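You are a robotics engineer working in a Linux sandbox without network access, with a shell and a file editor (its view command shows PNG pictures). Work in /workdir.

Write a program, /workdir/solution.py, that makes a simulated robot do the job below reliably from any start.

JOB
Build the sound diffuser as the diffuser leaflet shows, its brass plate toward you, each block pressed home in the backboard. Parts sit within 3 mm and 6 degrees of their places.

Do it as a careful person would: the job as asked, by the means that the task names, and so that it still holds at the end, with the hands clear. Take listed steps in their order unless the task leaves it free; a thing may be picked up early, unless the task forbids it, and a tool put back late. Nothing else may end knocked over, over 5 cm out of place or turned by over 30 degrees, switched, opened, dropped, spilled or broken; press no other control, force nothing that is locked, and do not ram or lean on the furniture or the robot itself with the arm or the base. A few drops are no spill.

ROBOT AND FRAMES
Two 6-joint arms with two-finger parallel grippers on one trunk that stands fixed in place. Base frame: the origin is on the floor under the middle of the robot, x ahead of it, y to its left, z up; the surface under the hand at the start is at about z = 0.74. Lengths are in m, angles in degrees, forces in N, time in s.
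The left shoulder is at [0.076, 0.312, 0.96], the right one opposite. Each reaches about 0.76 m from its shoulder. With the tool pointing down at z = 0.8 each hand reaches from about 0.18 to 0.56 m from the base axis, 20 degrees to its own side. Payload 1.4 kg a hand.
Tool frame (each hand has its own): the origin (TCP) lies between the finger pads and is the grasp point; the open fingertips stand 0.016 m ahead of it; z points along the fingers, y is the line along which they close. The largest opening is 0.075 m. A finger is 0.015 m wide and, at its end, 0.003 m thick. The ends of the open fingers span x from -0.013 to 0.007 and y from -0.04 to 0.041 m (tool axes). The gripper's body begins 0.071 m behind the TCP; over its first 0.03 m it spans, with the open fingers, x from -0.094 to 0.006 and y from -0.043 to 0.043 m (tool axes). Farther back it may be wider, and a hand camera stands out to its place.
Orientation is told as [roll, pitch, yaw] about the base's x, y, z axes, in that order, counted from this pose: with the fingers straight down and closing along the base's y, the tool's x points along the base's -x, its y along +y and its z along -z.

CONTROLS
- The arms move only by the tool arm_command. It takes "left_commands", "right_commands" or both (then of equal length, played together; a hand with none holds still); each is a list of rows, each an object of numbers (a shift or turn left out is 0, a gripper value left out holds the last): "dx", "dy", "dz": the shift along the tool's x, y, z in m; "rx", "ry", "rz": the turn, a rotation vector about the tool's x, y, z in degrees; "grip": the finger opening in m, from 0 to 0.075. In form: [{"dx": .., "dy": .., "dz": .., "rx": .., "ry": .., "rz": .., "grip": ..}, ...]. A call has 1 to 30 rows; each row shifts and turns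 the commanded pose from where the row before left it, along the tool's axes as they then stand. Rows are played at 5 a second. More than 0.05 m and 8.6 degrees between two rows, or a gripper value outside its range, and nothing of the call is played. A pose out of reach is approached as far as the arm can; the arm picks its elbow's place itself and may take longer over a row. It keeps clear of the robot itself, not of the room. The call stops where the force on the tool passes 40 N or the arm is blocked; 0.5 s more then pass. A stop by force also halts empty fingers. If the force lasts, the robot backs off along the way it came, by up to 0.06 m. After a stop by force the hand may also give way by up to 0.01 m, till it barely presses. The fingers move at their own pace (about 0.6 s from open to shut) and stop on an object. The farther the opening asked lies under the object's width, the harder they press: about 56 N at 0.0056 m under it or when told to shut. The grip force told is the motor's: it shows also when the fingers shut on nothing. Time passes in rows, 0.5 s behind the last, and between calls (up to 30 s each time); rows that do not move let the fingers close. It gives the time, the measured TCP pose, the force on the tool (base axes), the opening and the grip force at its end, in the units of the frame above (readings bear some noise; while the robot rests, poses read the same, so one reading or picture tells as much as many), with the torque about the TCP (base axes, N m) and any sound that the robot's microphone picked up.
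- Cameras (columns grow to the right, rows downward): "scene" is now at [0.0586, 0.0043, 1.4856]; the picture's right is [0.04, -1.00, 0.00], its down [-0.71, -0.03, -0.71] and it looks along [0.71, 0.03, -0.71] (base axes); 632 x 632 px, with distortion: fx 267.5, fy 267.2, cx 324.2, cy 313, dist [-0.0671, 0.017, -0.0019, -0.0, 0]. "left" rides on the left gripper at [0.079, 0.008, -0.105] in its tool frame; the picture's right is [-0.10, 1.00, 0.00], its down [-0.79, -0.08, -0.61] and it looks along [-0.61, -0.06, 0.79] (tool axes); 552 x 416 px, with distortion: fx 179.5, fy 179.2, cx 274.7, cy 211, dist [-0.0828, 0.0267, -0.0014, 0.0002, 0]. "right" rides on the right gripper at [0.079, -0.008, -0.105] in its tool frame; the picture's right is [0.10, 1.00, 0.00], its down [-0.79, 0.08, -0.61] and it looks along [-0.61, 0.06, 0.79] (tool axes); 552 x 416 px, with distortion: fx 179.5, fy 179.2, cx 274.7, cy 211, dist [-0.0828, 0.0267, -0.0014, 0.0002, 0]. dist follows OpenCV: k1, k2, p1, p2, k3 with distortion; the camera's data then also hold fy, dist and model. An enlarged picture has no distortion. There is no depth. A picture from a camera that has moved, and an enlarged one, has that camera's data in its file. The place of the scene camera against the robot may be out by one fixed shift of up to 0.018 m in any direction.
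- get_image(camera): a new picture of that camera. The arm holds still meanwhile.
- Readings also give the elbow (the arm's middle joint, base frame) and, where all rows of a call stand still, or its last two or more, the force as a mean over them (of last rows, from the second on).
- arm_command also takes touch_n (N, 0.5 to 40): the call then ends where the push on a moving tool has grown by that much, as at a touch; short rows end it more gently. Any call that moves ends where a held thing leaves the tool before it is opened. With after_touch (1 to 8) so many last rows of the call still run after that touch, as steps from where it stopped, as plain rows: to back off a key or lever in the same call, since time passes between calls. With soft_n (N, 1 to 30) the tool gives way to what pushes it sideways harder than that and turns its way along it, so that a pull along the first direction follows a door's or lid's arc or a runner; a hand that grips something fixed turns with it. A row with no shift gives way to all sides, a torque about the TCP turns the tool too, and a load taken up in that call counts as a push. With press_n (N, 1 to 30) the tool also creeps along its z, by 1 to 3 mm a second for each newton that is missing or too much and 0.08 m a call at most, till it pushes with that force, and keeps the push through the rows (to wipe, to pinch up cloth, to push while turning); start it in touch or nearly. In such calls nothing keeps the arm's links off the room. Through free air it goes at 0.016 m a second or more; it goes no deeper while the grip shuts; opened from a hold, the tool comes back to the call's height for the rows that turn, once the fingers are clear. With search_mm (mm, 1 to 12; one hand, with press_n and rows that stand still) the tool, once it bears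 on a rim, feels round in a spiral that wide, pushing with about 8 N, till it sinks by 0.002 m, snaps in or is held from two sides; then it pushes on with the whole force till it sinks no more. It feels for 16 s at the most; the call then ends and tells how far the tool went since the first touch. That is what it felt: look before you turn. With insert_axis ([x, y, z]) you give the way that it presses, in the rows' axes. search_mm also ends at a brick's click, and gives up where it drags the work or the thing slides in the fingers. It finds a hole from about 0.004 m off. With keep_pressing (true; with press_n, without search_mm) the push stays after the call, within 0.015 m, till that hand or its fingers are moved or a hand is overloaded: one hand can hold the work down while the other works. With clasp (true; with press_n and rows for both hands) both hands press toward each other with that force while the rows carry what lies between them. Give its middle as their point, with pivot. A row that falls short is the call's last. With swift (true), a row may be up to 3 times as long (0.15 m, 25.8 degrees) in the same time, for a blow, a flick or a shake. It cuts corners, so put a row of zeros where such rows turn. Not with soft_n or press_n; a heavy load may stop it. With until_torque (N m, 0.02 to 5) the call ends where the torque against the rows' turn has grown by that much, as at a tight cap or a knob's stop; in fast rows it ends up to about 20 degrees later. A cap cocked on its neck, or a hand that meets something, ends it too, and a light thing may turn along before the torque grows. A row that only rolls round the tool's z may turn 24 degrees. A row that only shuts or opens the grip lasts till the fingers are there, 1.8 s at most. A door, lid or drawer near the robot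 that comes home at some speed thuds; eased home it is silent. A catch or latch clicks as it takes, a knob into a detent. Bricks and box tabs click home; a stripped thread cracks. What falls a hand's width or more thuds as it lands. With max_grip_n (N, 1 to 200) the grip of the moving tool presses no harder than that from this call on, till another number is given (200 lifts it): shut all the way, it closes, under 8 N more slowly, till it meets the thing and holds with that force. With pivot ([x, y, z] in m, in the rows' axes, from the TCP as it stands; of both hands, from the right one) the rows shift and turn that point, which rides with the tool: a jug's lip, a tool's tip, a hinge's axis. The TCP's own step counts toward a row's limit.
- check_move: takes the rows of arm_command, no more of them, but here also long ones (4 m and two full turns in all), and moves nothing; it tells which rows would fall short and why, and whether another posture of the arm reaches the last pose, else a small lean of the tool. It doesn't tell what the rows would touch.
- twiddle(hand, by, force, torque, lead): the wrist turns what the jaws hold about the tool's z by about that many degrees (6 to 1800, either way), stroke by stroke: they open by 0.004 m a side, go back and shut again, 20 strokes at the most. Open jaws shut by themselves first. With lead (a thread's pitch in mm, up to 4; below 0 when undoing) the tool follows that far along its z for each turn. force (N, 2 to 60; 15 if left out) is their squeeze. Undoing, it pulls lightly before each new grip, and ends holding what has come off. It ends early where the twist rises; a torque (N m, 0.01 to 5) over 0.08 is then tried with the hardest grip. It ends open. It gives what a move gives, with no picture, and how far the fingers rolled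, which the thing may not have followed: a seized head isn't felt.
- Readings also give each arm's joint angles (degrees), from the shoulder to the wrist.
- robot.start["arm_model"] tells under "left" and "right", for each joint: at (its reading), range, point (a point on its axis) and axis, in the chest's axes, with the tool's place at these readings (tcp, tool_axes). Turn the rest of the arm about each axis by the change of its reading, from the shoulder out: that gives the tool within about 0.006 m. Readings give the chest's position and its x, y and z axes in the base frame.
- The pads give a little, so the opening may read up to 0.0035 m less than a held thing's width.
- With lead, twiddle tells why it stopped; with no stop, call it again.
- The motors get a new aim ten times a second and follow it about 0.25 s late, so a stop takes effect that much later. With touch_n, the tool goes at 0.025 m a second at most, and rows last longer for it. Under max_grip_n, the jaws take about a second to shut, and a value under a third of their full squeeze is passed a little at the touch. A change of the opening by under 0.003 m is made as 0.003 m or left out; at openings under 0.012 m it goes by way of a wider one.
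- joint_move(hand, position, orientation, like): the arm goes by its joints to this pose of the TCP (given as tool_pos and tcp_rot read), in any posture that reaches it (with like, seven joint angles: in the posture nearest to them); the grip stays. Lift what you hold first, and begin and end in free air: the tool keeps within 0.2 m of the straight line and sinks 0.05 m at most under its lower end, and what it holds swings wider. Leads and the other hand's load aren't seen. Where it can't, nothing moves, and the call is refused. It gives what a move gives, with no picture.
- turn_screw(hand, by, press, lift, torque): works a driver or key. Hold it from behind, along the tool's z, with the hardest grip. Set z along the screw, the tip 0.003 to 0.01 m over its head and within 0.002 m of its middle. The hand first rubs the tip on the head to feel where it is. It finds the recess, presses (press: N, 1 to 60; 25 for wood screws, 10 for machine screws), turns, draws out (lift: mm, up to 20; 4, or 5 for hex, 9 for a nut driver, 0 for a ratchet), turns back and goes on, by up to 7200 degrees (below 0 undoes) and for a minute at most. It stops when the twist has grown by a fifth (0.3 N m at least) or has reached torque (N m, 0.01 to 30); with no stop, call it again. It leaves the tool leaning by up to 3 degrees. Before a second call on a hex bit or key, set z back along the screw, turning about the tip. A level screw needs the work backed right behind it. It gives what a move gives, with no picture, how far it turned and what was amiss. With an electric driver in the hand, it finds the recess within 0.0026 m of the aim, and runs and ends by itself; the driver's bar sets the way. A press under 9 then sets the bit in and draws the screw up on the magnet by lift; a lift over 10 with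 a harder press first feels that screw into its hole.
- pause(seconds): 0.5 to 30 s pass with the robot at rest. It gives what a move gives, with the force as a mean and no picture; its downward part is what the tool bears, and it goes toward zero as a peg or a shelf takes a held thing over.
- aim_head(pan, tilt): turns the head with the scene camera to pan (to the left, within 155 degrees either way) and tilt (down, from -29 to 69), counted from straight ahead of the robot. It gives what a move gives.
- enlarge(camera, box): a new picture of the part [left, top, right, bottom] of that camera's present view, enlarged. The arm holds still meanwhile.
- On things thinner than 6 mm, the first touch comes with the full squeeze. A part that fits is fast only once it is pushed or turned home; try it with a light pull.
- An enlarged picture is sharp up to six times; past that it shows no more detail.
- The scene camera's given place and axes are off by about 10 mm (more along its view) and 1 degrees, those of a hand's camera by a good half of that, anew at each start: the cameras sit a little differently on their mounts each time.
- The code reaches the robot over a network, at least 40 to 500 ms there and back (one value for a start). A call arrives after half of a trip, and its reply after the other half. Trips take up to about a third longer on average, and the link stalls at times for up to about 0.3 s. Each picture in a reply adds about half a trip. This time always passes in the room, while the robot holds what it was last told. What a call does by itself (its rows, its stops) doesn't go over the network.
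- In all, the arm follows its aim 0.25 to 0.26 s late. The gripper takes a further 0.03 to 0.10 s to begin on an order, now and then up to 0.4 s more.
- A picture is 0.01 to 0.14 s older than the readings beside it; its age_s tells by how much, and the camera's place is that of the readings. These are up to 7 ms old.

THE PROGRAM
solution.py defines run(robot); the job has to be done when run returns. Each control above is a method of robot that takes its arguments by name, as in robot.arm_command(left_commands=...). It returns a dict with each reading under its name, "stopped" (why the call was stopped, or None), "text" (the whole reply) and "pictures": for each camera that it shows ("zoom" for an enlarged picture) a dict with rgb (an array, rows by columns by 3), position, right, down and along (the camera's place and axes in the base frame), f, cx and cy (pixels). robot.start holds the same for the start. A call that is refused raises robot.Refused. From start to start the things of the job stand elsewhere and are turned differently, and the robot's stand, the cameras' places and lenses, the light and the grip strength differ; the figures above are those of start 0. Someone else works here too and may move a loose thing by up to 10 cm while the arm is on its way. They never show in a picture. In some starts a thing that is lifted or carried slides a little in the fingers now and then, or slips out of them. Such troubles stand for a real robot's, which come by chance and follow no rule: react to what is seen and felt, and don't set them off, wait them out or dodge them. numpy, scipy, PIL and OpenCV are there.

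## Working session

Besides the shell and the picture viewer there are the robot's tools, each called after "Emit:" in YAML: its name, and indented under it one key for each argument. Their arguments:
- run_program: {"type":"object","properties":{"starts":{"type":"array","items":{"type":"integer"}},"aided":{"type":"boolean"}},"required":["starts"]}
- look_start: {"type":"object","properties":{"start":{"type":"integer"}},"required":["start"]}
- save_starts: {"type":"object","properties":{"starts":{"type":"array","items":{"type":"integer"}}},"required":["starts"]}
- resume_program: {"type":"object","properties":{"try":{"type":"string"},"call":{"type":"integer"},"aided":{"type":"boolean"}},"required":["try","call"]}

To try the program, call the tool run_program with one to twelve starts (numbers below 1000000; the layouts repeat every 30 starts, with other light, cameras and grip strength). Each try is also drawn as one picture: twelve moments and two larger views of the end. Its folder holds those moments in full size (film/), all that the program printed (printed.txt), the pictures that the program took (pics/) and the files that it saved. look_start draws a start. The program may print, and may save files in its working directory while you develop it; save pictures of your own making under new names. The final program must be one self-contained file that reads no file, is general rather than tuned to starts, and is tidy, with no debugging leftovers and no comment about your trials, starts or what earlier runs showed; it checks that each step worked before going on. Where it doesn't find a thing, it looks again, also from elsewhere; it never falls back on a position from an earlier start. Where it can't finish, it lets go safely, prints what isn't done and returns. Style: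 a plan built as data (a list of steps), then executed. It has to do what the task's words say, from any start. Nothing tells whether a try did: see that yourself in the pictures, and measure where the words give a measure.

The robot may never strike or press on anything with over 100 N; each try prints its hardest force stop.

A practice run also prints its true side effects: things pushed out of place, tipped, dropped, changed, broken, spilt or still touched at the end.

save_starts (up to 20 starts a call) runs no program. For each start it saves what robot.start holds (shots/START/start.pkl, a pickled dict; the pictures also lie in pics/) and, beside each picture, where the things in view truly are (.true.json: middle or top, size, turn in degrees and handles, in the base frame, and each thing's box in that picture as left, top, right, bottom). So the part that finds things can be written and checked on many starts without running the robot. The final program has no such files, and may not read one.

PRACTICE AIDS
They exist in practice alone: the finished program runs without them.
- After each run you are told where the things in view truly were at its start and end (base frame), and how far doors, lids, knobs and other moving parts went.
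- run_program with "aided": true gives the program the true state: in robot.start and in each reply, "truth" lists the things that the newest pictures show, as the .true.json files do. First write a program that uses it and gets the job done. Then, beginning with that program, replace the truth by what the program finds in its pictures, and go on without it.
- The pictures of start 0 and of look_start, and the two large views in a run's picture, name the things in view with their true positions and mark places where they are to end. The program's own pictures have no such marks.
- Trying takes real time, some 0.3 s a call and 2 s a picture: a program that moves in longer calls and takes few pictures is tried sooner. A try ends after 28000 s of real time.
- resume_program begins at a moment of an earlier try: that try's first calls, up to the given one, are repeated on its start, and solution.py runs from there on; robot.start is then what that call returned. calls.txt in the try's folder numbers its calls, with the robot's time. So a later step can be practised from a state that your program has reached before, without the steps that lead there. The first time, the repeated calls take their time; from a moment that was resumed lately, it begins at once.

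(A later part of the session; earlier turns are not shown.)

```bash
cd /workdir; ls; ls dev; wc -l dev/p*.py; cat dev/build.sh
```

```text
dev
log.txt
pics
runs
shots
solution.py
start0
S.py
a1.py
a2.py
a3.py
a4.py
a5.py
build.sh
cand0.pkl
cand1.pkl
data.py
dd.py
e1.py
e10.py
e11.py
e12.py
e12x.py
e13.py
e2.py
e3.py
e4.py
e5.py
e6.py
e7.py
e8.py
e9.py
explib.py
explib2.py
f1.py
f2.py
f2_0.txt
f2_1.txt
f3.py
found0.pkl
found1.pkl
g1.py
g2.py
g3.py
g4.py
g5.py
h1.py
k1.py
k2.py
k3.py
kin.py
m1.py
m2.py
m3.py
m4.py
m5.py
m6.py
mont.py
old
p1_base.py
p2_fit.py
p3_hand_vision.py
p4_survey.py
p5_arm.py
p6_plan.py
p7_a_scene.py
p7_b_planner.py
p7_c_job.py
r1.py
r2.py
r3.py
replay.py
res.pkl
show.sh
t1.py
t10.py
t11.py
t12.py
t13.py
t2.py
t3.py
t4.py
t5.py
t6.py
t7.py
t8.py
t9.py
tail.py
v021
v024
viz.py
x1.py
  243 dev/p1_base.py
  217 dev/p2_fit.py
  106 dev/p3_hand_vision.py
  257 dev/p4_survey.py
  255 dev/p5_arm.py
  154 dev/p6_plan.py
  216 dev/p7_a_scene.py
  217 dev/p7_b_planner.py
  310 dev/p7_c_job.py
 1975 total
#!/bin/sh
cd /workdir/dev
cat p1_base.py p2_fit.py p3_hand_vision.py p4_survey.py p5_*.py p6_*.py p7_*.py > S.py 2>/dev/null
cat S.py $1 > ../solution.py
```

```bash
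cd /workdir/dev; cat p7_c_job.py
```

```text
# ---------------------------------------------------------------- the job

TRIES = 12
STIR = np.array([[-3, 0, -5], [0, 3, -5], [3, 0, -5], [0, -3, -5], [-3, 0, -5], [0, 0, -3.0]])
PRESS_FORCES = (20, 25, 30)


class Job:
    def __init__(self, robot):
        self.link = Link(robot)
        self.arms, self.scene = self.link.arms, Scene(self.link)
        self.planner = Planner(self.scene)
        self.pressed = Counter()

    @property
    def board(self):
        return self.scene.board

    # ------------------------------------------------------------ moving and looking about

    def travel(self, arm, goal, grip=None):
        """Takes the tool over everything to a pose above the goal, by the highest of the routes that it reaches."""
        points = gripper_points(round(max(arm.gap, grip or 0), 3), arm.side)
        if arm.held:
            points = np.vstack([points, block_points(arm.held)])
        relief = Relief(self.scene.obstacles(), CLEAR)
        for lowest, step in ((OVER_ALL, 0.04), (0.0, 0.025))[bool(arm.held):]:
            poses = route(arm.tool, goal, points, relief, lowest)
            if arm.reaches(poses[1:]) and np.isfinite(arm.strain(poses[-1:])).all():
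                break
        if not arm.reaches(poses[-1:]):
            raise Trouble(f"the {arm.hand} hand has no way to {goal.p.round(3)}")
        if poses[0].p[2] > arm.tool.p[2] + 0.004:
            arm.move(poses[0], step=0.025, rests=0)
        arm.forget_sighting()
        arm.move(*poses[1:], step=step, grip=grip)

    def park(self, arm):
        goal = leaning([0.30, 0.40 * arm.side, 1.0], 25)
        if np.linalg.norm(arm.tool.p - goal.p) > 0.03:
            self.travel(arm, goal)

    def park_other(self, arm):
        self.park(self.arms[arm is self.arms[0]])

    def clear_view(self):
        for arm in sorted(self.arms, key=lambda arm: abs(arm.tool.p[1])):
            self.park(arm)

    def calibrate(self, arm):
        """Finds how the camera sits on the hand and what the hand's readings are off by."""
        front = self.scene.tray.pose.p[0] - TRAY[0] / 2
        for back, aside in ((0.15, 0.22), (0.18, 0.28), (0.2, 0.16)):
            self.travel(arm, leaning([front - back, aside * arm.side, OVER_ALL], 0), grip=0.075)
            arm.mount = arm.given_mount
            mount = mount_from_fingertips(arm.view(TIP_BOX), arm.gap)
            if mount:
                arm.mount = mount
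                self.travel(arm, leaning([front - 0.05, self.board.pose.p[1] + 0.17 * arm.side, OVER_ALL + 0.03], 10))
                self.scene.look(arm, target=self.board, wide=True)
                return self.park(arm)
        raise Trouble(f"the {arm.hand} fingertips were not found in the hand's picture")

    def search_by_hand(self):
        """Looks with the hands' cameras, behind the backboard and beside it, for blocks that the head does not see."""
        for arm in self.arms:
            for ahead, aside, tilt, yaw in ((-0.02, 0.27, 15, -55), (-0.1, 0.3, 5, 0)):
                if self.scene.lacking() and not arm.held:
                    position = self.board.pose.apply([ahead, aside * arm.side, 0.19])
                    self.travel(arm, leaning(position, tilt, np.radians(yaw) * arm.side))
                    self.scene.find_loose([self.scene.look(arm)])
            self.park(arm)

    # ------------------------------------------------------------ taking a block and letting it go

    def hover(self, take):
        """Brings the open hand over the block; gives how far above the grip its fingertips are just clear of it."""
        clear = take.block.corners()[:, 2].max() - take.tool.p[2] + 0.026
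        self.park_other(take.arm)
        self.travel(take.arm, take.tool.shifted((clear + 0.022) * Z), grip=take.opening)
        return clear

    def pick(self, take):
        arm, block, grip = take.arm, take.block, take.grip
        block.pose = take.pose
        self.planner.failures.append(take.tool)
        for height, step in ((self.hover(take), 0.02), (0.001, 0.01)):
            self.scene.look(arm, target=block)
            arm.move((block.pose @ grip).shifted(height * Z), step=step)
        for _ in range(3):
            miss = arm.tool.p - (block.pose @ grip).p
            if abs(miss[2] - 0.0005) < 0.003 and np.abs(miss).max() < 0.004:
                break
            arm.move(block.pose @ grip, step=0.006)
        if np.linalg.norm(arm.tool.p - (block.pose @ grip).p) < 0.008:
            arm.set_grip(0.0)
        if not arm.grips_block:
            block.doubted = True
            raise Trouble(f"the fingers did not get hold of the {block.name}")
        self.planner.failures.pop()
        self.scene.loose.remove(block)
        arm.held, self.link.snapped = Block(block.kind, squared_up(arm.tool.inverse() @ block.pose)), False

    def release(self, arm, opening=OPEN):
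        arm.held = None
        arm.set_grip(opening)

    def put_down(self, arm, near):
        """Puts the held block on a free spot of the table. If it has turned in the fingers, the place is chosen anew."""
        self.park_other(arm)
        for _ in range(3):
            place, before = self.planner.place_for(arm, near), arm.held.pose
            self.travel(arm, (place.release @ before.inverse()).shifted(0.025 * Z))
            self.scene.check_load(arm, arm.view())
            if np.all(np.abs(before.twist_to(arm.held.pose)) < np.repeat([0.004, np.radians(3)], 3)):
                break
        tool = place.release @ arm.held.pose.inverse()
        arm.move(tool.shifted(0.01 * Z), step=0.01)
        arm.move(tool.shifted(-0.003 * Z), step=0.004, free=False)
        block = Block(arm.held.kind, place.rest)
        block.put_down = True
        self.scene.loose.append(block)
        self.release(arm, OPEN + 0.008)

    def fetch(self, kind, cell):
        """Gives the arm that holds a block for the cell. First it sets right what has fallen or is in the way."""
        for arm in self.arms:
            if arm.held and self.planner.grip_serves(arm, cell):
                return arm
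            if arm.held:
                self.put_down(arm, self.board.seat(cell).p[1] if arm.held.kind == kind else 0.45 * arm.side)
        for _ in range(2 * TRIES):
            take = self.planner.next_take(kind, cell)
            if not take:
                break
            if not take.block.examined:
                self.hover(take)
                self.scene.examine(take.arm, take.block)
                continue
            self.pick(take)
            if take.near is None:
                return take.arm
            self.put_down(take.arm, take.near)
        raise Trouble(f"no hand can bring a {kind} block to its socket")

    # ------------------------------------------------------------ seating a block

    def gates(self, cell):
        """The heights over the seat at which the block must be well aligned, each with the best offset there.

        These are the tops of the neighbours, and last the socket's rim. A push of the leaning tool drives the block
        outward, so the tenon is brought down on the near side of its socket.
        """
        tops = {}
        for step in ((1, 0), (-1, 0), (0, 1), (0, -1)):
            other = (cell[0] + step[0], cell[1] + step[1])
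            if other in self.board.seated:
                tops[step] = HEIGHTS[self.board.seated[other]]
        gates = [(top, 0.0012 * sum(np.r_[step, 0] for step in tops if tops[step] >= top) - 0.0005 * X)
                 for top in sorted(set(tops.values()), reverse=True)]
        return gates + [(TENON, -0.0013 * X)]

    def off_seat(self, arm, cell):
        return self.board.seat(cell).inverse().apply(arm.load().pose.p)

    def lower(self, arm, cell):
        """Brings the held block down between its neighbours until its tenon is in the socket."""
        def tool_for(offset):
            return self.board.seat(cell) @ Pose(np.eye(3), offset) @ arm.held.pose.inverse()

        if np.all(np.abs(self.off_seat(arm, cell)) < 0.005):
            return
        gates, tried = self.gates(cell), None
        self.park_other(arm)
        self.travel(arm, tool_for((gates[0][0] + 0.02) * Z))
        for _ in range(12 + 4 * len(gates)):
            if self.link.snapped:
                return
            self.scene.look(arm, target=self.board)
            here = self.off_seat(arm, cell)
            ahead = [(top, aside) for top, aside in gates if here[2] > top - 0.005]
            if not ahead:
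                return
            if not self.planner.grip_serves(arm, cell):
                raise Trouble(f"the {arm.held.name} has slid too far in the fingers")
            top, aside = ahead[0]
            if here[2] > top + 0.035:
                arm.move(tool_for(aside + (top + 0.022) * Z), step=0.015)
            elif here[2] > top + 0.010:
                arm.move(tool_for(aside + (top + 0.005) * Z), step=0.01)
            elif tried == top or np.abs(here - aside)[:2].max() > (0.003 if here[2] > top + 0.0015 else 0.002):
                arm.move(arm.tool.shifted((top + 0.016 - here[2]) * Z), step=0.01)
                arm.move(tool_for(aside + (top + 0.005) * Z), step=0.008)
                tried = None
            else:
                tried = top
                arm.move(tool_for(aside + (top - 0.008) * Z), step=0.004, free=False)
                if top == TENON and self.off_seat(arm, cell)[2] > top - 0.005:
                    arm.push(arm.load().pose.p, *STIR)
        raise Trouble(f"the {arm.held.name} did not go into its socket")

    def press(self, arm):
        """Pushes the block down, a little harder each time, until it is heard to snap home."""
        way = 0.12 * unit((arm.tool.p - arm.kinematics.points[0]) * [1, 1, 0]) - Z
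        for force in PRESS_FORCES:
            arm.push(arm.load().pose.p, *np.outer([force, force, force, 4], way), step=0.022, rests=0)
            if self.link.snapped:
                break
        arm.relax()

    def seat(self, kind, cell):
        """Seats a block. One that gives no snap is let go, found anew and pressed again; then it must be home."""
        if cell in self.board.seated:
            return
        arm = self.fetch(kind, cell)
        try:
            self.lower(arm, cell)
            self.press(arm)
            self.pressed[cell] += 1
        finally:
            if (self.link.snapped or self.pressed[cell] > 2) and np.abs(self.off_seat(arm, cell)[:2]).max() < 0.012:
                self.board.seated[cell] = kind
                self.release(arm)
        if arm.held:
            self.scene.loose.append(arm.load())
            self.scene.loose[-1].doubted = True
            self.release(arm)
            raise Trouble(f"the {kind} block did not snap home")

    # ------------------------------------------------------------ working through a plan

    def let_go_of_strays(self):
        """Opens each hand that has no proper hold of a block."""
        for arm in self.arms:
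            if not arm.grips_block:
                arm.held = None
            if not arm.held and (arm.gap < OPEN - 0.003 or arm.reading("finger_force") > 5):
                self.release(arm, np.clip(arm.gap + 0.012, OPEN, 0.075))

    def regroup(self):
        """After a trouble: draws back and looks at everything again."""
        self.let_go_of_strays()
        self.clear_view()
        if self.board:
            self.scene.survey()
            self.search_by_hand()

    def give_up(self):
        """Puts down what the hands hold and moves them clear, as far as that can be done."""
        for _ in range(3):
            try:
                self.let_go_of_strays()
                for arm in self.arms:
                    if arm.held:
                        self.put_down(arm, arm.tool.p[1])
                return self.clear_view()
            except Trouble as trouble:
                print(f"Let go: {trouble}")

    def work_through(self, steps):
        """Does the steps in their order, each until it works; gives those that are left undone."""
        for index, step in enumerate(steps):
            for attempt in range(TRIES):
                try:
                    if attempt:
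                        self.regroup()
                    step.action(*step.arguments)
                    break
                except Trouble as trouble:
                    print(f"{step.name}: {trouble}")
            else:
                return steps[index:]
        return []


@dataclass
class Step:
    name: str
    action: object
    arguments: tuple = ()


def preparation(job):
    return [Step("Move the hands out of view", job.clear_view),
            Step("Read the leaflet", job.scene.read_leaflet),
            Step("Find the backboard and the blocks", job.scene.survey),
            *(Step(f"Calibrate the {arm.hand} hand", job.calibrate, (arm,)) for arm in job.arms),
            Step("Look for hidden blocks", job.search_by_hand)]


def assembly(job):
    """The leaflet's steps: kind by kind from the shortest up, and within a kind from the back row forward."""
    design = job.scene.design
    return [*(Step(f"Seat the {kind} block of row {cell[0] + 1}, column {cell[1] + 1}", job.seat, (kind, cell))
              for kind in HEIGHTS for cell in sorted(design) if design[cell] == kind),
            Step("Move the hands clear", job.clear_view),
            Step("Check the diffuser", job.scene.check_diffuser)]


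def run(robot):
    job = Job(robot)
    undone = job.work_through(preparation(job))
    undone = undone + assembly(job) if undone else job.work_through(assembly(job))
    if undone:
        job.give_up()
        print("Not done:", "; ".join(step.name for step in undone))
    else:
        print("The diffuser is built.")
```

```bash
cd /workdir/dev; cat p7_a_scene.py p7_b_planner.py
```

```text
# ---------------------------------------------------------------- what is where

WORK_MIDDLE = np.array([0.55, 0.0, FLOOR_Z])
# Ever wider searches for a hand's true pose: a shift along x, the most swing, the rolls, how many poses to fit,
# and the support that ends the search.
HAND_SEARCHES = [(0, 2.5, (0,), 1, 0.66)] + [(shift, 11, (-6, -3, 0, 3, 6), 3, 0.8) for shift in (0, -0.022, 0.022)]


class Scene:
    """The design and the things on the table, as the cameras have shown them."""

    def __init__(self, link):
        self.head, self.arms = Head(link), link.arms
        self.design, self.board, self.tray, self.leaflet, self.loose = {}, None, None, None, []
        self.reference = None

    def bodies(self, without=None):
        return [body for body in [self.board, self.tray] + self.loose if body and body is not without]

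    def obstacles(self, without=None):
        fixed = [ROBOT_BODY, self.leaflet] if self.leaflet else [ROBOT_BODY]
        return fixed + [box for body in self.bodies(without) for box in body.boxes()]

    def having(self, blocks):
        """The scene as it would be with just these loose blocks."""
        scene = copy.copy(self)
        scene.loose = blocks
        return scene

    def lacking(self):
        """How many blocks of each kind the design needs beyond those that are seated, held or found."""
        known = list(self.board.seated.values()) + [block.kind for block in self.loose]
        known += [arm.held.kind for arm in self.arms if arm.held]
        return Counter(self.design.values()) - Counter(known)

    def read_leaflet(self):
        for pan, tilt in ((0, 55), (25, 45), (-25, 45)):
            self.head.aim(pan, tilt)
            view = self.head.view(WORK_MIDDLE @ turn(-np.radians(pan) * Z), 0.62)
            found = read_plan_view(view)
            if found:
                foot = view.ground_point(found[1][2:].mean(axis=0), TABLE_Z + 0.02)
                closer = read_plan_view(self.head.view(foot + 0.04 * Z, 0.16))
                if closer and closer[0] == found[0]:
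                    self.design = closer[0]
                    self.leaflet = Box(upright(*foot, 0), np.array([0, -0.1, -0.02]), np.array([0.1, 0.3, 0.25]))
                    return self.head.aim(0, 55) if pan else None
        raise Trouble("the leaflet's view from above was not found")

    def find_board(self, view):
        board = Board(IDENTITY, self.design)
        board.seated = self.board.seated if self.board else {}
        searches = [(WORK_MIDDLE + (BOARD[2] + 0.001) * Z, (0.2, 0.3), np.radians(yaws))
                    for yaws in (range(-12, 13, 4), range(-44, 45, 4))]
        if self.board:
            searches.insert(0, (self.board.pose.p, 0.012, [self.board.pose.yaw]))
        for middle, reach, yaws in searches:
            pose_search(view, board, [], [upright(*middle, yaw) for yaw in yaws], grid(reach, 0.004))
            rig = view.rig
            if support_of(fit(view, FIXED if self.board else spread(0, 0.012, 0, 0), [(board, spread(0.01, 0, 0, 2))],
                              lambda: solids_of([board]), narrowing(3))) > 0.6:
                self.board = board
                return
            view.rig = rig
        raise Trouble("the backboard was not found with its plate toward the robot")

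    def find_tray(self, view):
        """Finds the tray round the backboard; the two together also tell how the head camera sits."""
        self.tray = Tray(IDENTITY)
        poses = [upright(*self.board.pose.p[:2], FLOOR_Z, self.board.pose.yaw + yaw) for yaw in np.radians(range(-12, 13))]
        pose_search(view, self.tray, solids_of([self.board]), poses, grid((0.1, 0.26), 0.004))
        bodies = self.bodies()
        fit(view, spread(0.01, 0.012, 1, 0), [(body, spread(0.02, 0, 0, 3)) for body in bodies],
            lambda: solids_of(bodies), narrowing(3))
        self.head.note_sighting(view)

    def hands(self):
        """The solids of the grippers and of what they hold."""
        return ([solid for arm in self.arms for solid in gripper_solids(arm.tool, arm.gap)]
                + solids_of([arm.load() for arm in self.arms if arm.held]))

    def near_tray(self, points):
        area = Box(self.tray.pose, np.array([-0.4, -0.5, -1]), np.array([0.2, 0.5, 1]))
        return (area.distance(points) < 0) & (self.leaflet.distance(points) > 0.015)

    def in_sockets(self, kind):
        """The ways in which a block of the kind could stand in a free socket."""
        return [Block(kind, self.board.seat(cell).shifted(height * Z)) for cell in self.design
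                if cell not in self.board.seated for height in (0.001, 0.005, 0.009)]

    def find_loose(self, views, attitudes=ATTITUDES, like=None):
        """Adds the lacking blocks that the views show, or only one that is about where the given block was."""
        def within(points):
            return np.linalg.norm(points - like.middle, axis=-1) < 0.07 if like else self.near_tray(points)

        found = True
        while found and self.lacking():
            wanted, candidates = Counter([like.kind]) if like else self.lacking(), []
            for view in views:
                search = Search(view, self.bodies(), self.hands(), self.reference)
                blocks = [search.near(like)] if like else []
                for kind, count in wanted.items():
                    blocks += [*search.candidates(kind, attitudes, within, 20 + 4 * count), *self.in_sockets(kind)]
                candidates += [(block, search) for block in blocks]
            found = best_blocks(candidates, wanted, self.obstacles())
            self.loose += found
            if like:
                break

    def still_there(self, view, block):
        """Whether the head's picture shows the block where it was, or cannot tell."""
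        around, twin = solids_of(self.bodies(without=block)) + self.hands(), Block(block.kind, block.pose)
        (count, support), = fit(view, FIXED, [(twin, spread(0.003, 0, 0, 3))], lambda: around + solids_of([twin]),
                                narrowing(2))
        return not block.doubted and (count < 8 or support > 0.65)

    def survey(self):
        """Finds the backboard and the loose blocks, with both hands out of the head's view."""
        view = self.head.view(WORK_MIDDLE, 0.62)
        self.find_board(view)
        if not self.tray:
            self.find_tray(view)
            self.reference = board_colour(view, self.board, solids_of(self.bodies()))
            self.find_loose([view], UPRIGHT)
            for block in self.loose:
                block.examined = True
        else:
            self.loose = [block for block in self.loose if self.still_there(view, block)]
        for back in (0, 0.24):
            if self.lacking():
                self.find_loose([self.head.view(self.tray.pose.apply([-back, aside, 0]), 0.32) for aside in (0.24, -0.24)])

    def check_diffuser(self):
        view = self.head.view(self.board.pose.p + 0.03 * Z, 0.2)
        self.find_board(view)
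        blocks = self.board.blocks()
        for (row, column), block in zip(self.board.seated, blocks):
            edges = edge_agreement(view, block, solids_of(other for other in blocks if other is not block))
            if len(edges) >= 10 and edges.mean() < 0.35:
                raise Trouble(f"the {block.name} of row {row + 1}, column {column + 1} does not show in its place")

    def seen_by_hand(self, arm, view):
        """All that can hide an edge from the hand's camera."""
        held = [arm.load(view.rig)] if arm.held else []
        return solids_of([self.board] + self.loose + held) + gripper_solids(view.rig, arm.gap)

    def match(self, arm, view, wide):
        """Moves the view's rig and the loose blocks to where the picture shows them; tells how each body agrees."""
        bodies, solids = [self.board] + self.loose, functools.partial(self.seen_by_hand, arm, view)
        starts, guess = [body.pose for body in bodies], view.rig
        movers = [(self.board, FIXED)] + [
            (block, spread(0.002, 0, 0, 1.5) if is_flat(block.pose.R) else spread(0.003, 0.003, 3, 3))
            for block in self.loose]
        tries = []
        for shift, reach, rolls, count, enough in HAND_SEARCHES[wide:]:
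            view.rig = guess.shifted(shift * X)
            for rig in swing_search(view, bodies, solids(), reach, rolls)[:count]:
                view.rig = rig
                results = fit(view, spread(0.012, 0.012, 3, 3), movers, solids, narrowing(10))
                tries.append((support_of(results), view.rig, [body.pose for body in bodies], results))
                for body, pose in zip(bodies, starts):
                    body.pose = pose
            support, view.rig, poses, results = max(tries, key=lambda entry: entry[0])
            if support > enough:
                break
        if support < 0.5:
            view.rig = guess
            raise Trouble(f"the {arm.hand} hand's picture does not show the things where they were")
        results = dict(zip(bodies, results))
        for body, pose in zip(bodies, poses):
            if results[body][1] > 0.55:
                body.pose = pose
            elif results[body][0] >= 10 and body is not self.board:
                results[body] = max(results[body], look_nearby(view, body, solids), key=lambda result: result[1])
        return results

    def place_hand(self, arm, view, target, wide):
        """Matches the hand's picture, and makes sure that the target and all that shows well are where they were."""
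        for wide in (False, True)[wide:]:
            astray = [body for body, (count, support) in self.match(arm, view, wide).items()
                      if (count >= 10 and support < 0.45 if body is target else count >= 20 and support < 0.35
                          and not body.doubted)]
            if not astray:
                return
        astray[0].doubted = True
        raise Trouble(f"the {astray[0].name} is not where it was")

    def check_load(self, arm, view):
        """Corrects how the block lies in the fingers."""
        around = solids_of([self.board] + self.loose) + gripper_solids(view.rig, arm.gap)
        pose, support = locate_held(view, arm.held, around)
        arm.held.doubted = support < 0.4
        if support > 0.5:
            arm.held.pose = pose

    def look(self, arm, target=None, wide=False):
        """Corrects the tool's pose, the things near it and the held block from a picture of the hand's camera."""
        view = arm.view()
        solids = self.seen_by_hand(arm, view)
        if target or sum(len(edge_points(view, body, solids)) for body in [self.board] + self.loose) > 60:
            self.place_hand(arm, view, target, wide)
            arm.note_sighting(view.rig)
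        if arm.held:
            self.check_load(arm, view)
        return view

    def examine(self, arm, block):
        """Finds the block anew with the hand's camera, which shows better than the head's how it lies."""
        self.loose.remove(block)
        count = len(self.loose)
        self.find_loose([self.look(arm)], like=block)
        if len(self.loose) == count:
            self.loose.append(block)
        self.loose[-1].examined, self.loose[-1].put_down = True, block.put_down


# ---------------------------------------------------------------- choosing blocks, hands and grips

STANDING = [turn(np.radians(yaw) * Z) for yaw in range(0, 360, 30)]
LYING = [turn(yaw * Z) @ turn(pitch * Y) for yaw in (0, np.pi) for pitch in (-np.pi / 2, np.pi / 2)]
# What it costs to move a block that is in the way, or to lay one down before it can be stood up.
DETOUR = 8.0


@dataclass
class Take:
    """How an arm is to take a block: the block's pose with the chosen sides along y, and the tool's pose in that.

    The block goes to its socket, or else to a free spot on the table about as far to the left as near says.
    """
    arm: Arm
    block: Block
    pose: Pose
    grip: Pose
    cost: float
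    opening: float = OPEN
    near: float = None

    @property
    def tool(self):
        return self.pose @ self.grip


@dataclass
class Place:
    """Where a block is to be let go, and how it will then rest."""
    release: Pose
    rest: Pose
    cost: float


def cheapest(options):
    return min(filter(None, options), key=lambda option: option.cost, default=None)


class Planner:
    def __init__(self, scene, failures=None):
        self.scene, self.arms, self.failures = scene, scene.arms, [] if failures is None else failures

    def alone(self, block):
        return Planner(self.scene.having([block]), self.failures)

    def failure_cost(self, tool):
        """What it costs that taking a block has failed before with the tool at about this pose."""
        return 10 * sum(np.linalg.norm(failed.twist_to(tool) / np.repeat([0.025, 0.25], 3)) < 1
                        for failed in self.failures)

    def way_is_open(self, arm, block, grip, start, goal):
        """Whether the arm can carry the block in that grip from the one pose to the other."""
        points = np.vstack([gripper_points(SIDE, arm.side), block_points(Block(block.kind, grip.inverse()))])
        way = route(start @ grip, goal @ grip, points, Relief(self.scene.obstacles(block), CLEAR + 0.005))
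        return np.isfinite(arm.strain(way)).all()

    # ------------------------------------------------------------ to the socket

    def take_for(self, kind, cell):
        """The way to take a standing block for the cell, such that the other cells of this kind can be served too."""
        scene, board = self.scene, self.scene.board
        cells = [other for other, wanted in scene.design.items() if wanted == kind and other not in board.seated]
        blocks = [block for block in scene.loose if block.kind == kind and block.standing]
        blocks = [block for block in blocks if board.bears(block)][:1] or blocks
        if not blocks or overlaps(Block(kind, board.seat(cell)), scene.obstacles(without=blocks[0])):
            return None
        grips, grip_costs = top_grips(kind)
        room = Room(scene.obstacles(without=blocks[0] if len(blocks) == 1 else None))
        place = np.array([room.costs(arm, kind, [(board.seat(other), grip) for other in cells for grip in grips])
                          for arm in self.arms]).reshape(2, len(cells), 1, 1, len(grips))
        pick = np.zeros((2, 1, len(blocks), 4, len(grips)))
        for k, block in enumerate(blocks):
            room = Room(scene.obstacles(without=block))
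            pairs = list(itertools.product([quarter_turns(block.pose, count) for count in range(4)], grips))
            extra = [4 * pose.yaw ** 2 + self.failure_cost(pose @ grip) for pose, grip in pairs]
            for a, arm in enumerate(self.arms):
                pick[a, 0, k] = (room.costs(arm, kind, pairs) + extra).reshape(4, -1)
        costs = place + pick + grip_costs
        rows, columns = linear_sum_assignment(np.minimum(costs.min(axis=(0, 3, 4)), 100))
        matched = np.arange(len(blocks)) == dict(zip(rows, columns)).get(cells.index(cell))
        own = costs[:, cells.index(cell)]
        for flat in np.argsort(own + 50 * ~matched[:, None, None], axis=None)[:np.isfinite(own).sum()]:
            a, k, count, g = np.unravel_index(flat, own.shape)
            pose = quarter_turns(blocks[k].pose, count)
            if self.way_is_open(self.arms[a], blocks[k], grips[g], pose, board.seat(cell)):
                return Take(self.arms[a], blocks[k], pose, grips[g], own[a, k, count, g])
        return None

    def grip_serves(self, arm, cell):
        """Whether the block, as it now lies in the fingers, can be brought home in the cell."""
        grip = arm.held.pose.inverse()
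        tool = self.scene.board.seat(cell) @ grip
        return (arm.held.kind == self.scene.design[cell] and not arm.held.doubted and slant(tool) < MOST_SLANT + 4
                and grip.p[2] < arm.held.height + 0.008 and arm.reaches([tool, tool.shifted(0.04 * Z)])
                and Relief(self.scene.obstacles(), -0.002).lift(tool.apply(gripper_points(SIDE, arm.side))) <= 0)

    # ------------------------------------------------------------ to the table

    def takes(self, block, near):
        """The ways to take a block, however it lies.

        Where the hand cannot be turned square to the block, it comes askew and wide open, and shutting turns the block.
        """
        room, others = Room(self.scene.obstacles()), self.scene.obstacles(without=block)
        grips = list(zip(*side_grips(block.kind)))
        for skew, opening, extra in ((0, OPEN + 0.004, 0), (0, WIDE_OPEN, 1.5), (20, WIDE_OPEN, 9), (-20, WIDE_OPEN, 9)):
            options = []
            for count, (grip, cost) in itertools.product(range(4), grips):
                pose = quarter_turns(block.pose, count)
                tool = (pose @ grip).nudged(np.radians([0, 0, 0, 0, 0, skew]))
                if slant(tool) < MOST_SLANT and not (skew and overlaps(Block(block.kind, tool @ grip.inverse()), others)):
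                    options.append((pose, pose.inverse() @ tool, cost + extra + awkwardness(tool) + self.failure_cost(tool)))
            for arm in self.arms:
                costs = room.costs(arm, block.kind, [option[:2] for option in options], opening)
                yield from (Take(arm, block, pose, grip, cost + more, opening, near)
                            for (pose, grip, cost), more in zip(options, costs) if np.isfinite(more))

    def ways_down(self, arm, tool, held, ways):
        """Those of the ways to rest that a block in this hold can be let go in, with all their costs but the spot's."""
        points, grip = gripper_points(OPEN + 0.008, arm.side), held.inverse()
        return [Place(release, rest, cost + awkwardness(there) + 0.5 * np.sum(tool.twist_to(there)[3:] ** 2))
                for rest, release, cost in ways for there in [release @ grip]
                if slant(there) < MOST_SLANT + 20 and there.p[2] + (points @ there.R[2]).min() > 0.003]

    def places(self, arm, block, tool, held, ways, near):
        """Places for a block in that hold on the free table in front of the tray, the best first."""
        others = [box for other in self.scene.loose if other is not block for box in other.boxes()]
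        spots = [spot for spot in self.scene.tray.pose.apply(grid((0, 0.5), 0.06) - [TRAY[0] / 2 + 0.06, 0, TRAY[2]])
                 if abs(spot[1]) < 0.47 and all(box.distance(spot + 0.02 * Z) > 0.05 for box in others)]
        places = sorted((Place(way.release.shifted(spot), way.rest.shifted(spot), way.cost + 12 * abs(spot[1] - near))
                         for way in self.ways_down(arm, tool, held, ways) for spot in spots),
                        key=lambda place: place.cost)[:200]
        costs = Room(self.scene.obstacles(without=block)).costs(
            arm, block.kind, [(place.release, held.inverse()) for place in places], OPEN + 0.008)
        costs += [place.cost for place in places]
        best = {}
        for k in np.argsort(costs)[:np.isfinite(costs).sum()]:
            best.setdefault((*places[k].rest.p.round(3), *places[k].rest.R[:, 2].round(1)), k)
        for k in list(best.values())[:12]:
            if self.way_is_open(arm, block, held.inverse(), tool @ held, places[k].release):
                yield replace(places[k], cost=costs[k])

    def cost_to_stand(self, kind, rest, near):
        """What it would cost to stand up a block that has been laid down like this."""
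        block = Block(kind, rest)
        block.put_down = True
        take = Planner(self.scene.having(self.scene.loose + [block]), self.failures).take_to_move(block, near)
        return take.cost if take else 100

    def place_for(self, arm, near):
        """Where to put the held block: standing if that can be done, else lying, else just as it is held."""
        block, as_held = arm.load(), [attitude @ arm.load().pose.R for attitude in STANDING]
        for attitudes in (STANDING, LYING, as_held):
            ways = ways_to_rest(block.kind, attitudes)
            places = self.places(arm, block, arm.tool, arm.held.pose, ways, 0.2 * arm.side if attitudes is LYING else near)
            if attitudes is LYING:
                places = [replace(place, cost=place.cost + self.cost_to_stand(block.kind, place.rest, near))
                          for place in places]
            place = cheapest(places)
            if place:
                return place
        raise Trouble(f"there is no place to put the {block.name} down")

    def take_to_move(self, block, near):
        """The way to take the block so as to stand it up in the open, or to lay it where that can be done next."""
        takes, best = list(self.takes(block, near)), None
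        for attitudes, extra in ((STANDING, 0), (LYING, DETOUR))[:1 if block.standing or block.put_down else 2]:
            ways = list(ways_to_rest(block.kind, attitudes))
            holds = [(take, squared_up(take.grip.inverse())) for take in sorted(takes, key=lambda take: take.cost)[:150]]
            bounds = [take.cost + extra + min([way.cost for way in self.ways_down(take.arm, take.tool, held, ways)],
                                              default=np.inf) for take, held in holds]
            for k in np.argsort(bounds)[:20]:
                take, held = holds[k]
                if bounds[k] + 1 >= (best.cost if best else np.inf):
                    break
                place = next(self.places(take.arm, block, take.tool, held, ways, near), None)
                best = cheapest([best, place and replace(take, cost=take.cost + extra + place.cost)])
        return best

    # ------------------------------------------------------------ what comes first

    def hindrances(self, take, *poses):
        """The loose blocks that would be in the open hand's way with the taken block at any of the poses."""
        points = np.vstack([(pose @ take.grip).apply(gripper_points(take.opening, take.arm.side)) for pose in poses])
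        return [block for block in self.scene.loose
                if block is not take.block and Relief(block.boxes(), 0.003).lift(points) > 0]

    def take_to_clear(self, block, near=None, depth=2):
        """The way to move the block to the table, by default well out of the way; or first one that hems it in."""
        near = np.copysign(0.45, block.pose.p[1]) if near is None else near
        take = self.take_to_move(block, near)
        free = self.alone(block).take_to_move(block, near) if depth else None
        if free and not (take and take.cost < free.cost + DETOUR):
            first = cheapest(self.take_to_clear(other, None, depth - 1) for other in self.hindrances(free, free.pose))
            return cheapest([take, first])
        return take

    def next_take(self, kind, cell):
        """The block to take next: one for the cell, unless something has to be set right or out of the way first."""
        board, loose = self.scene.board, self.scene.loose
        wanted, seat = [block for block in loose if block.kind == kind], board.seat(cell)
        for block in loose:
            if not block.standing if block in wanted else board.bears(block):
                first = self.take_to_clear(block, seat.p[1] if block in wanted else None)
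                if first:
                    return first
        take, firsts = self.take_for(kind, cell), []
        for block in [take.block] if take else [block for block in wanted if block.standing]:
            free = self.alone(block).take_for(kind, cell)
            if take and not (free and take.cost > free.cost + DETOUR):
                return take
            firsts += [self.take_to_clear(other) for other in self.hindrances(free, free.pose, seat)] if free else []
            firsts += [] if block.put_down else [self.take_to_clear(block, seat.p[1])]
        return cheapest(firsts + [take])
```

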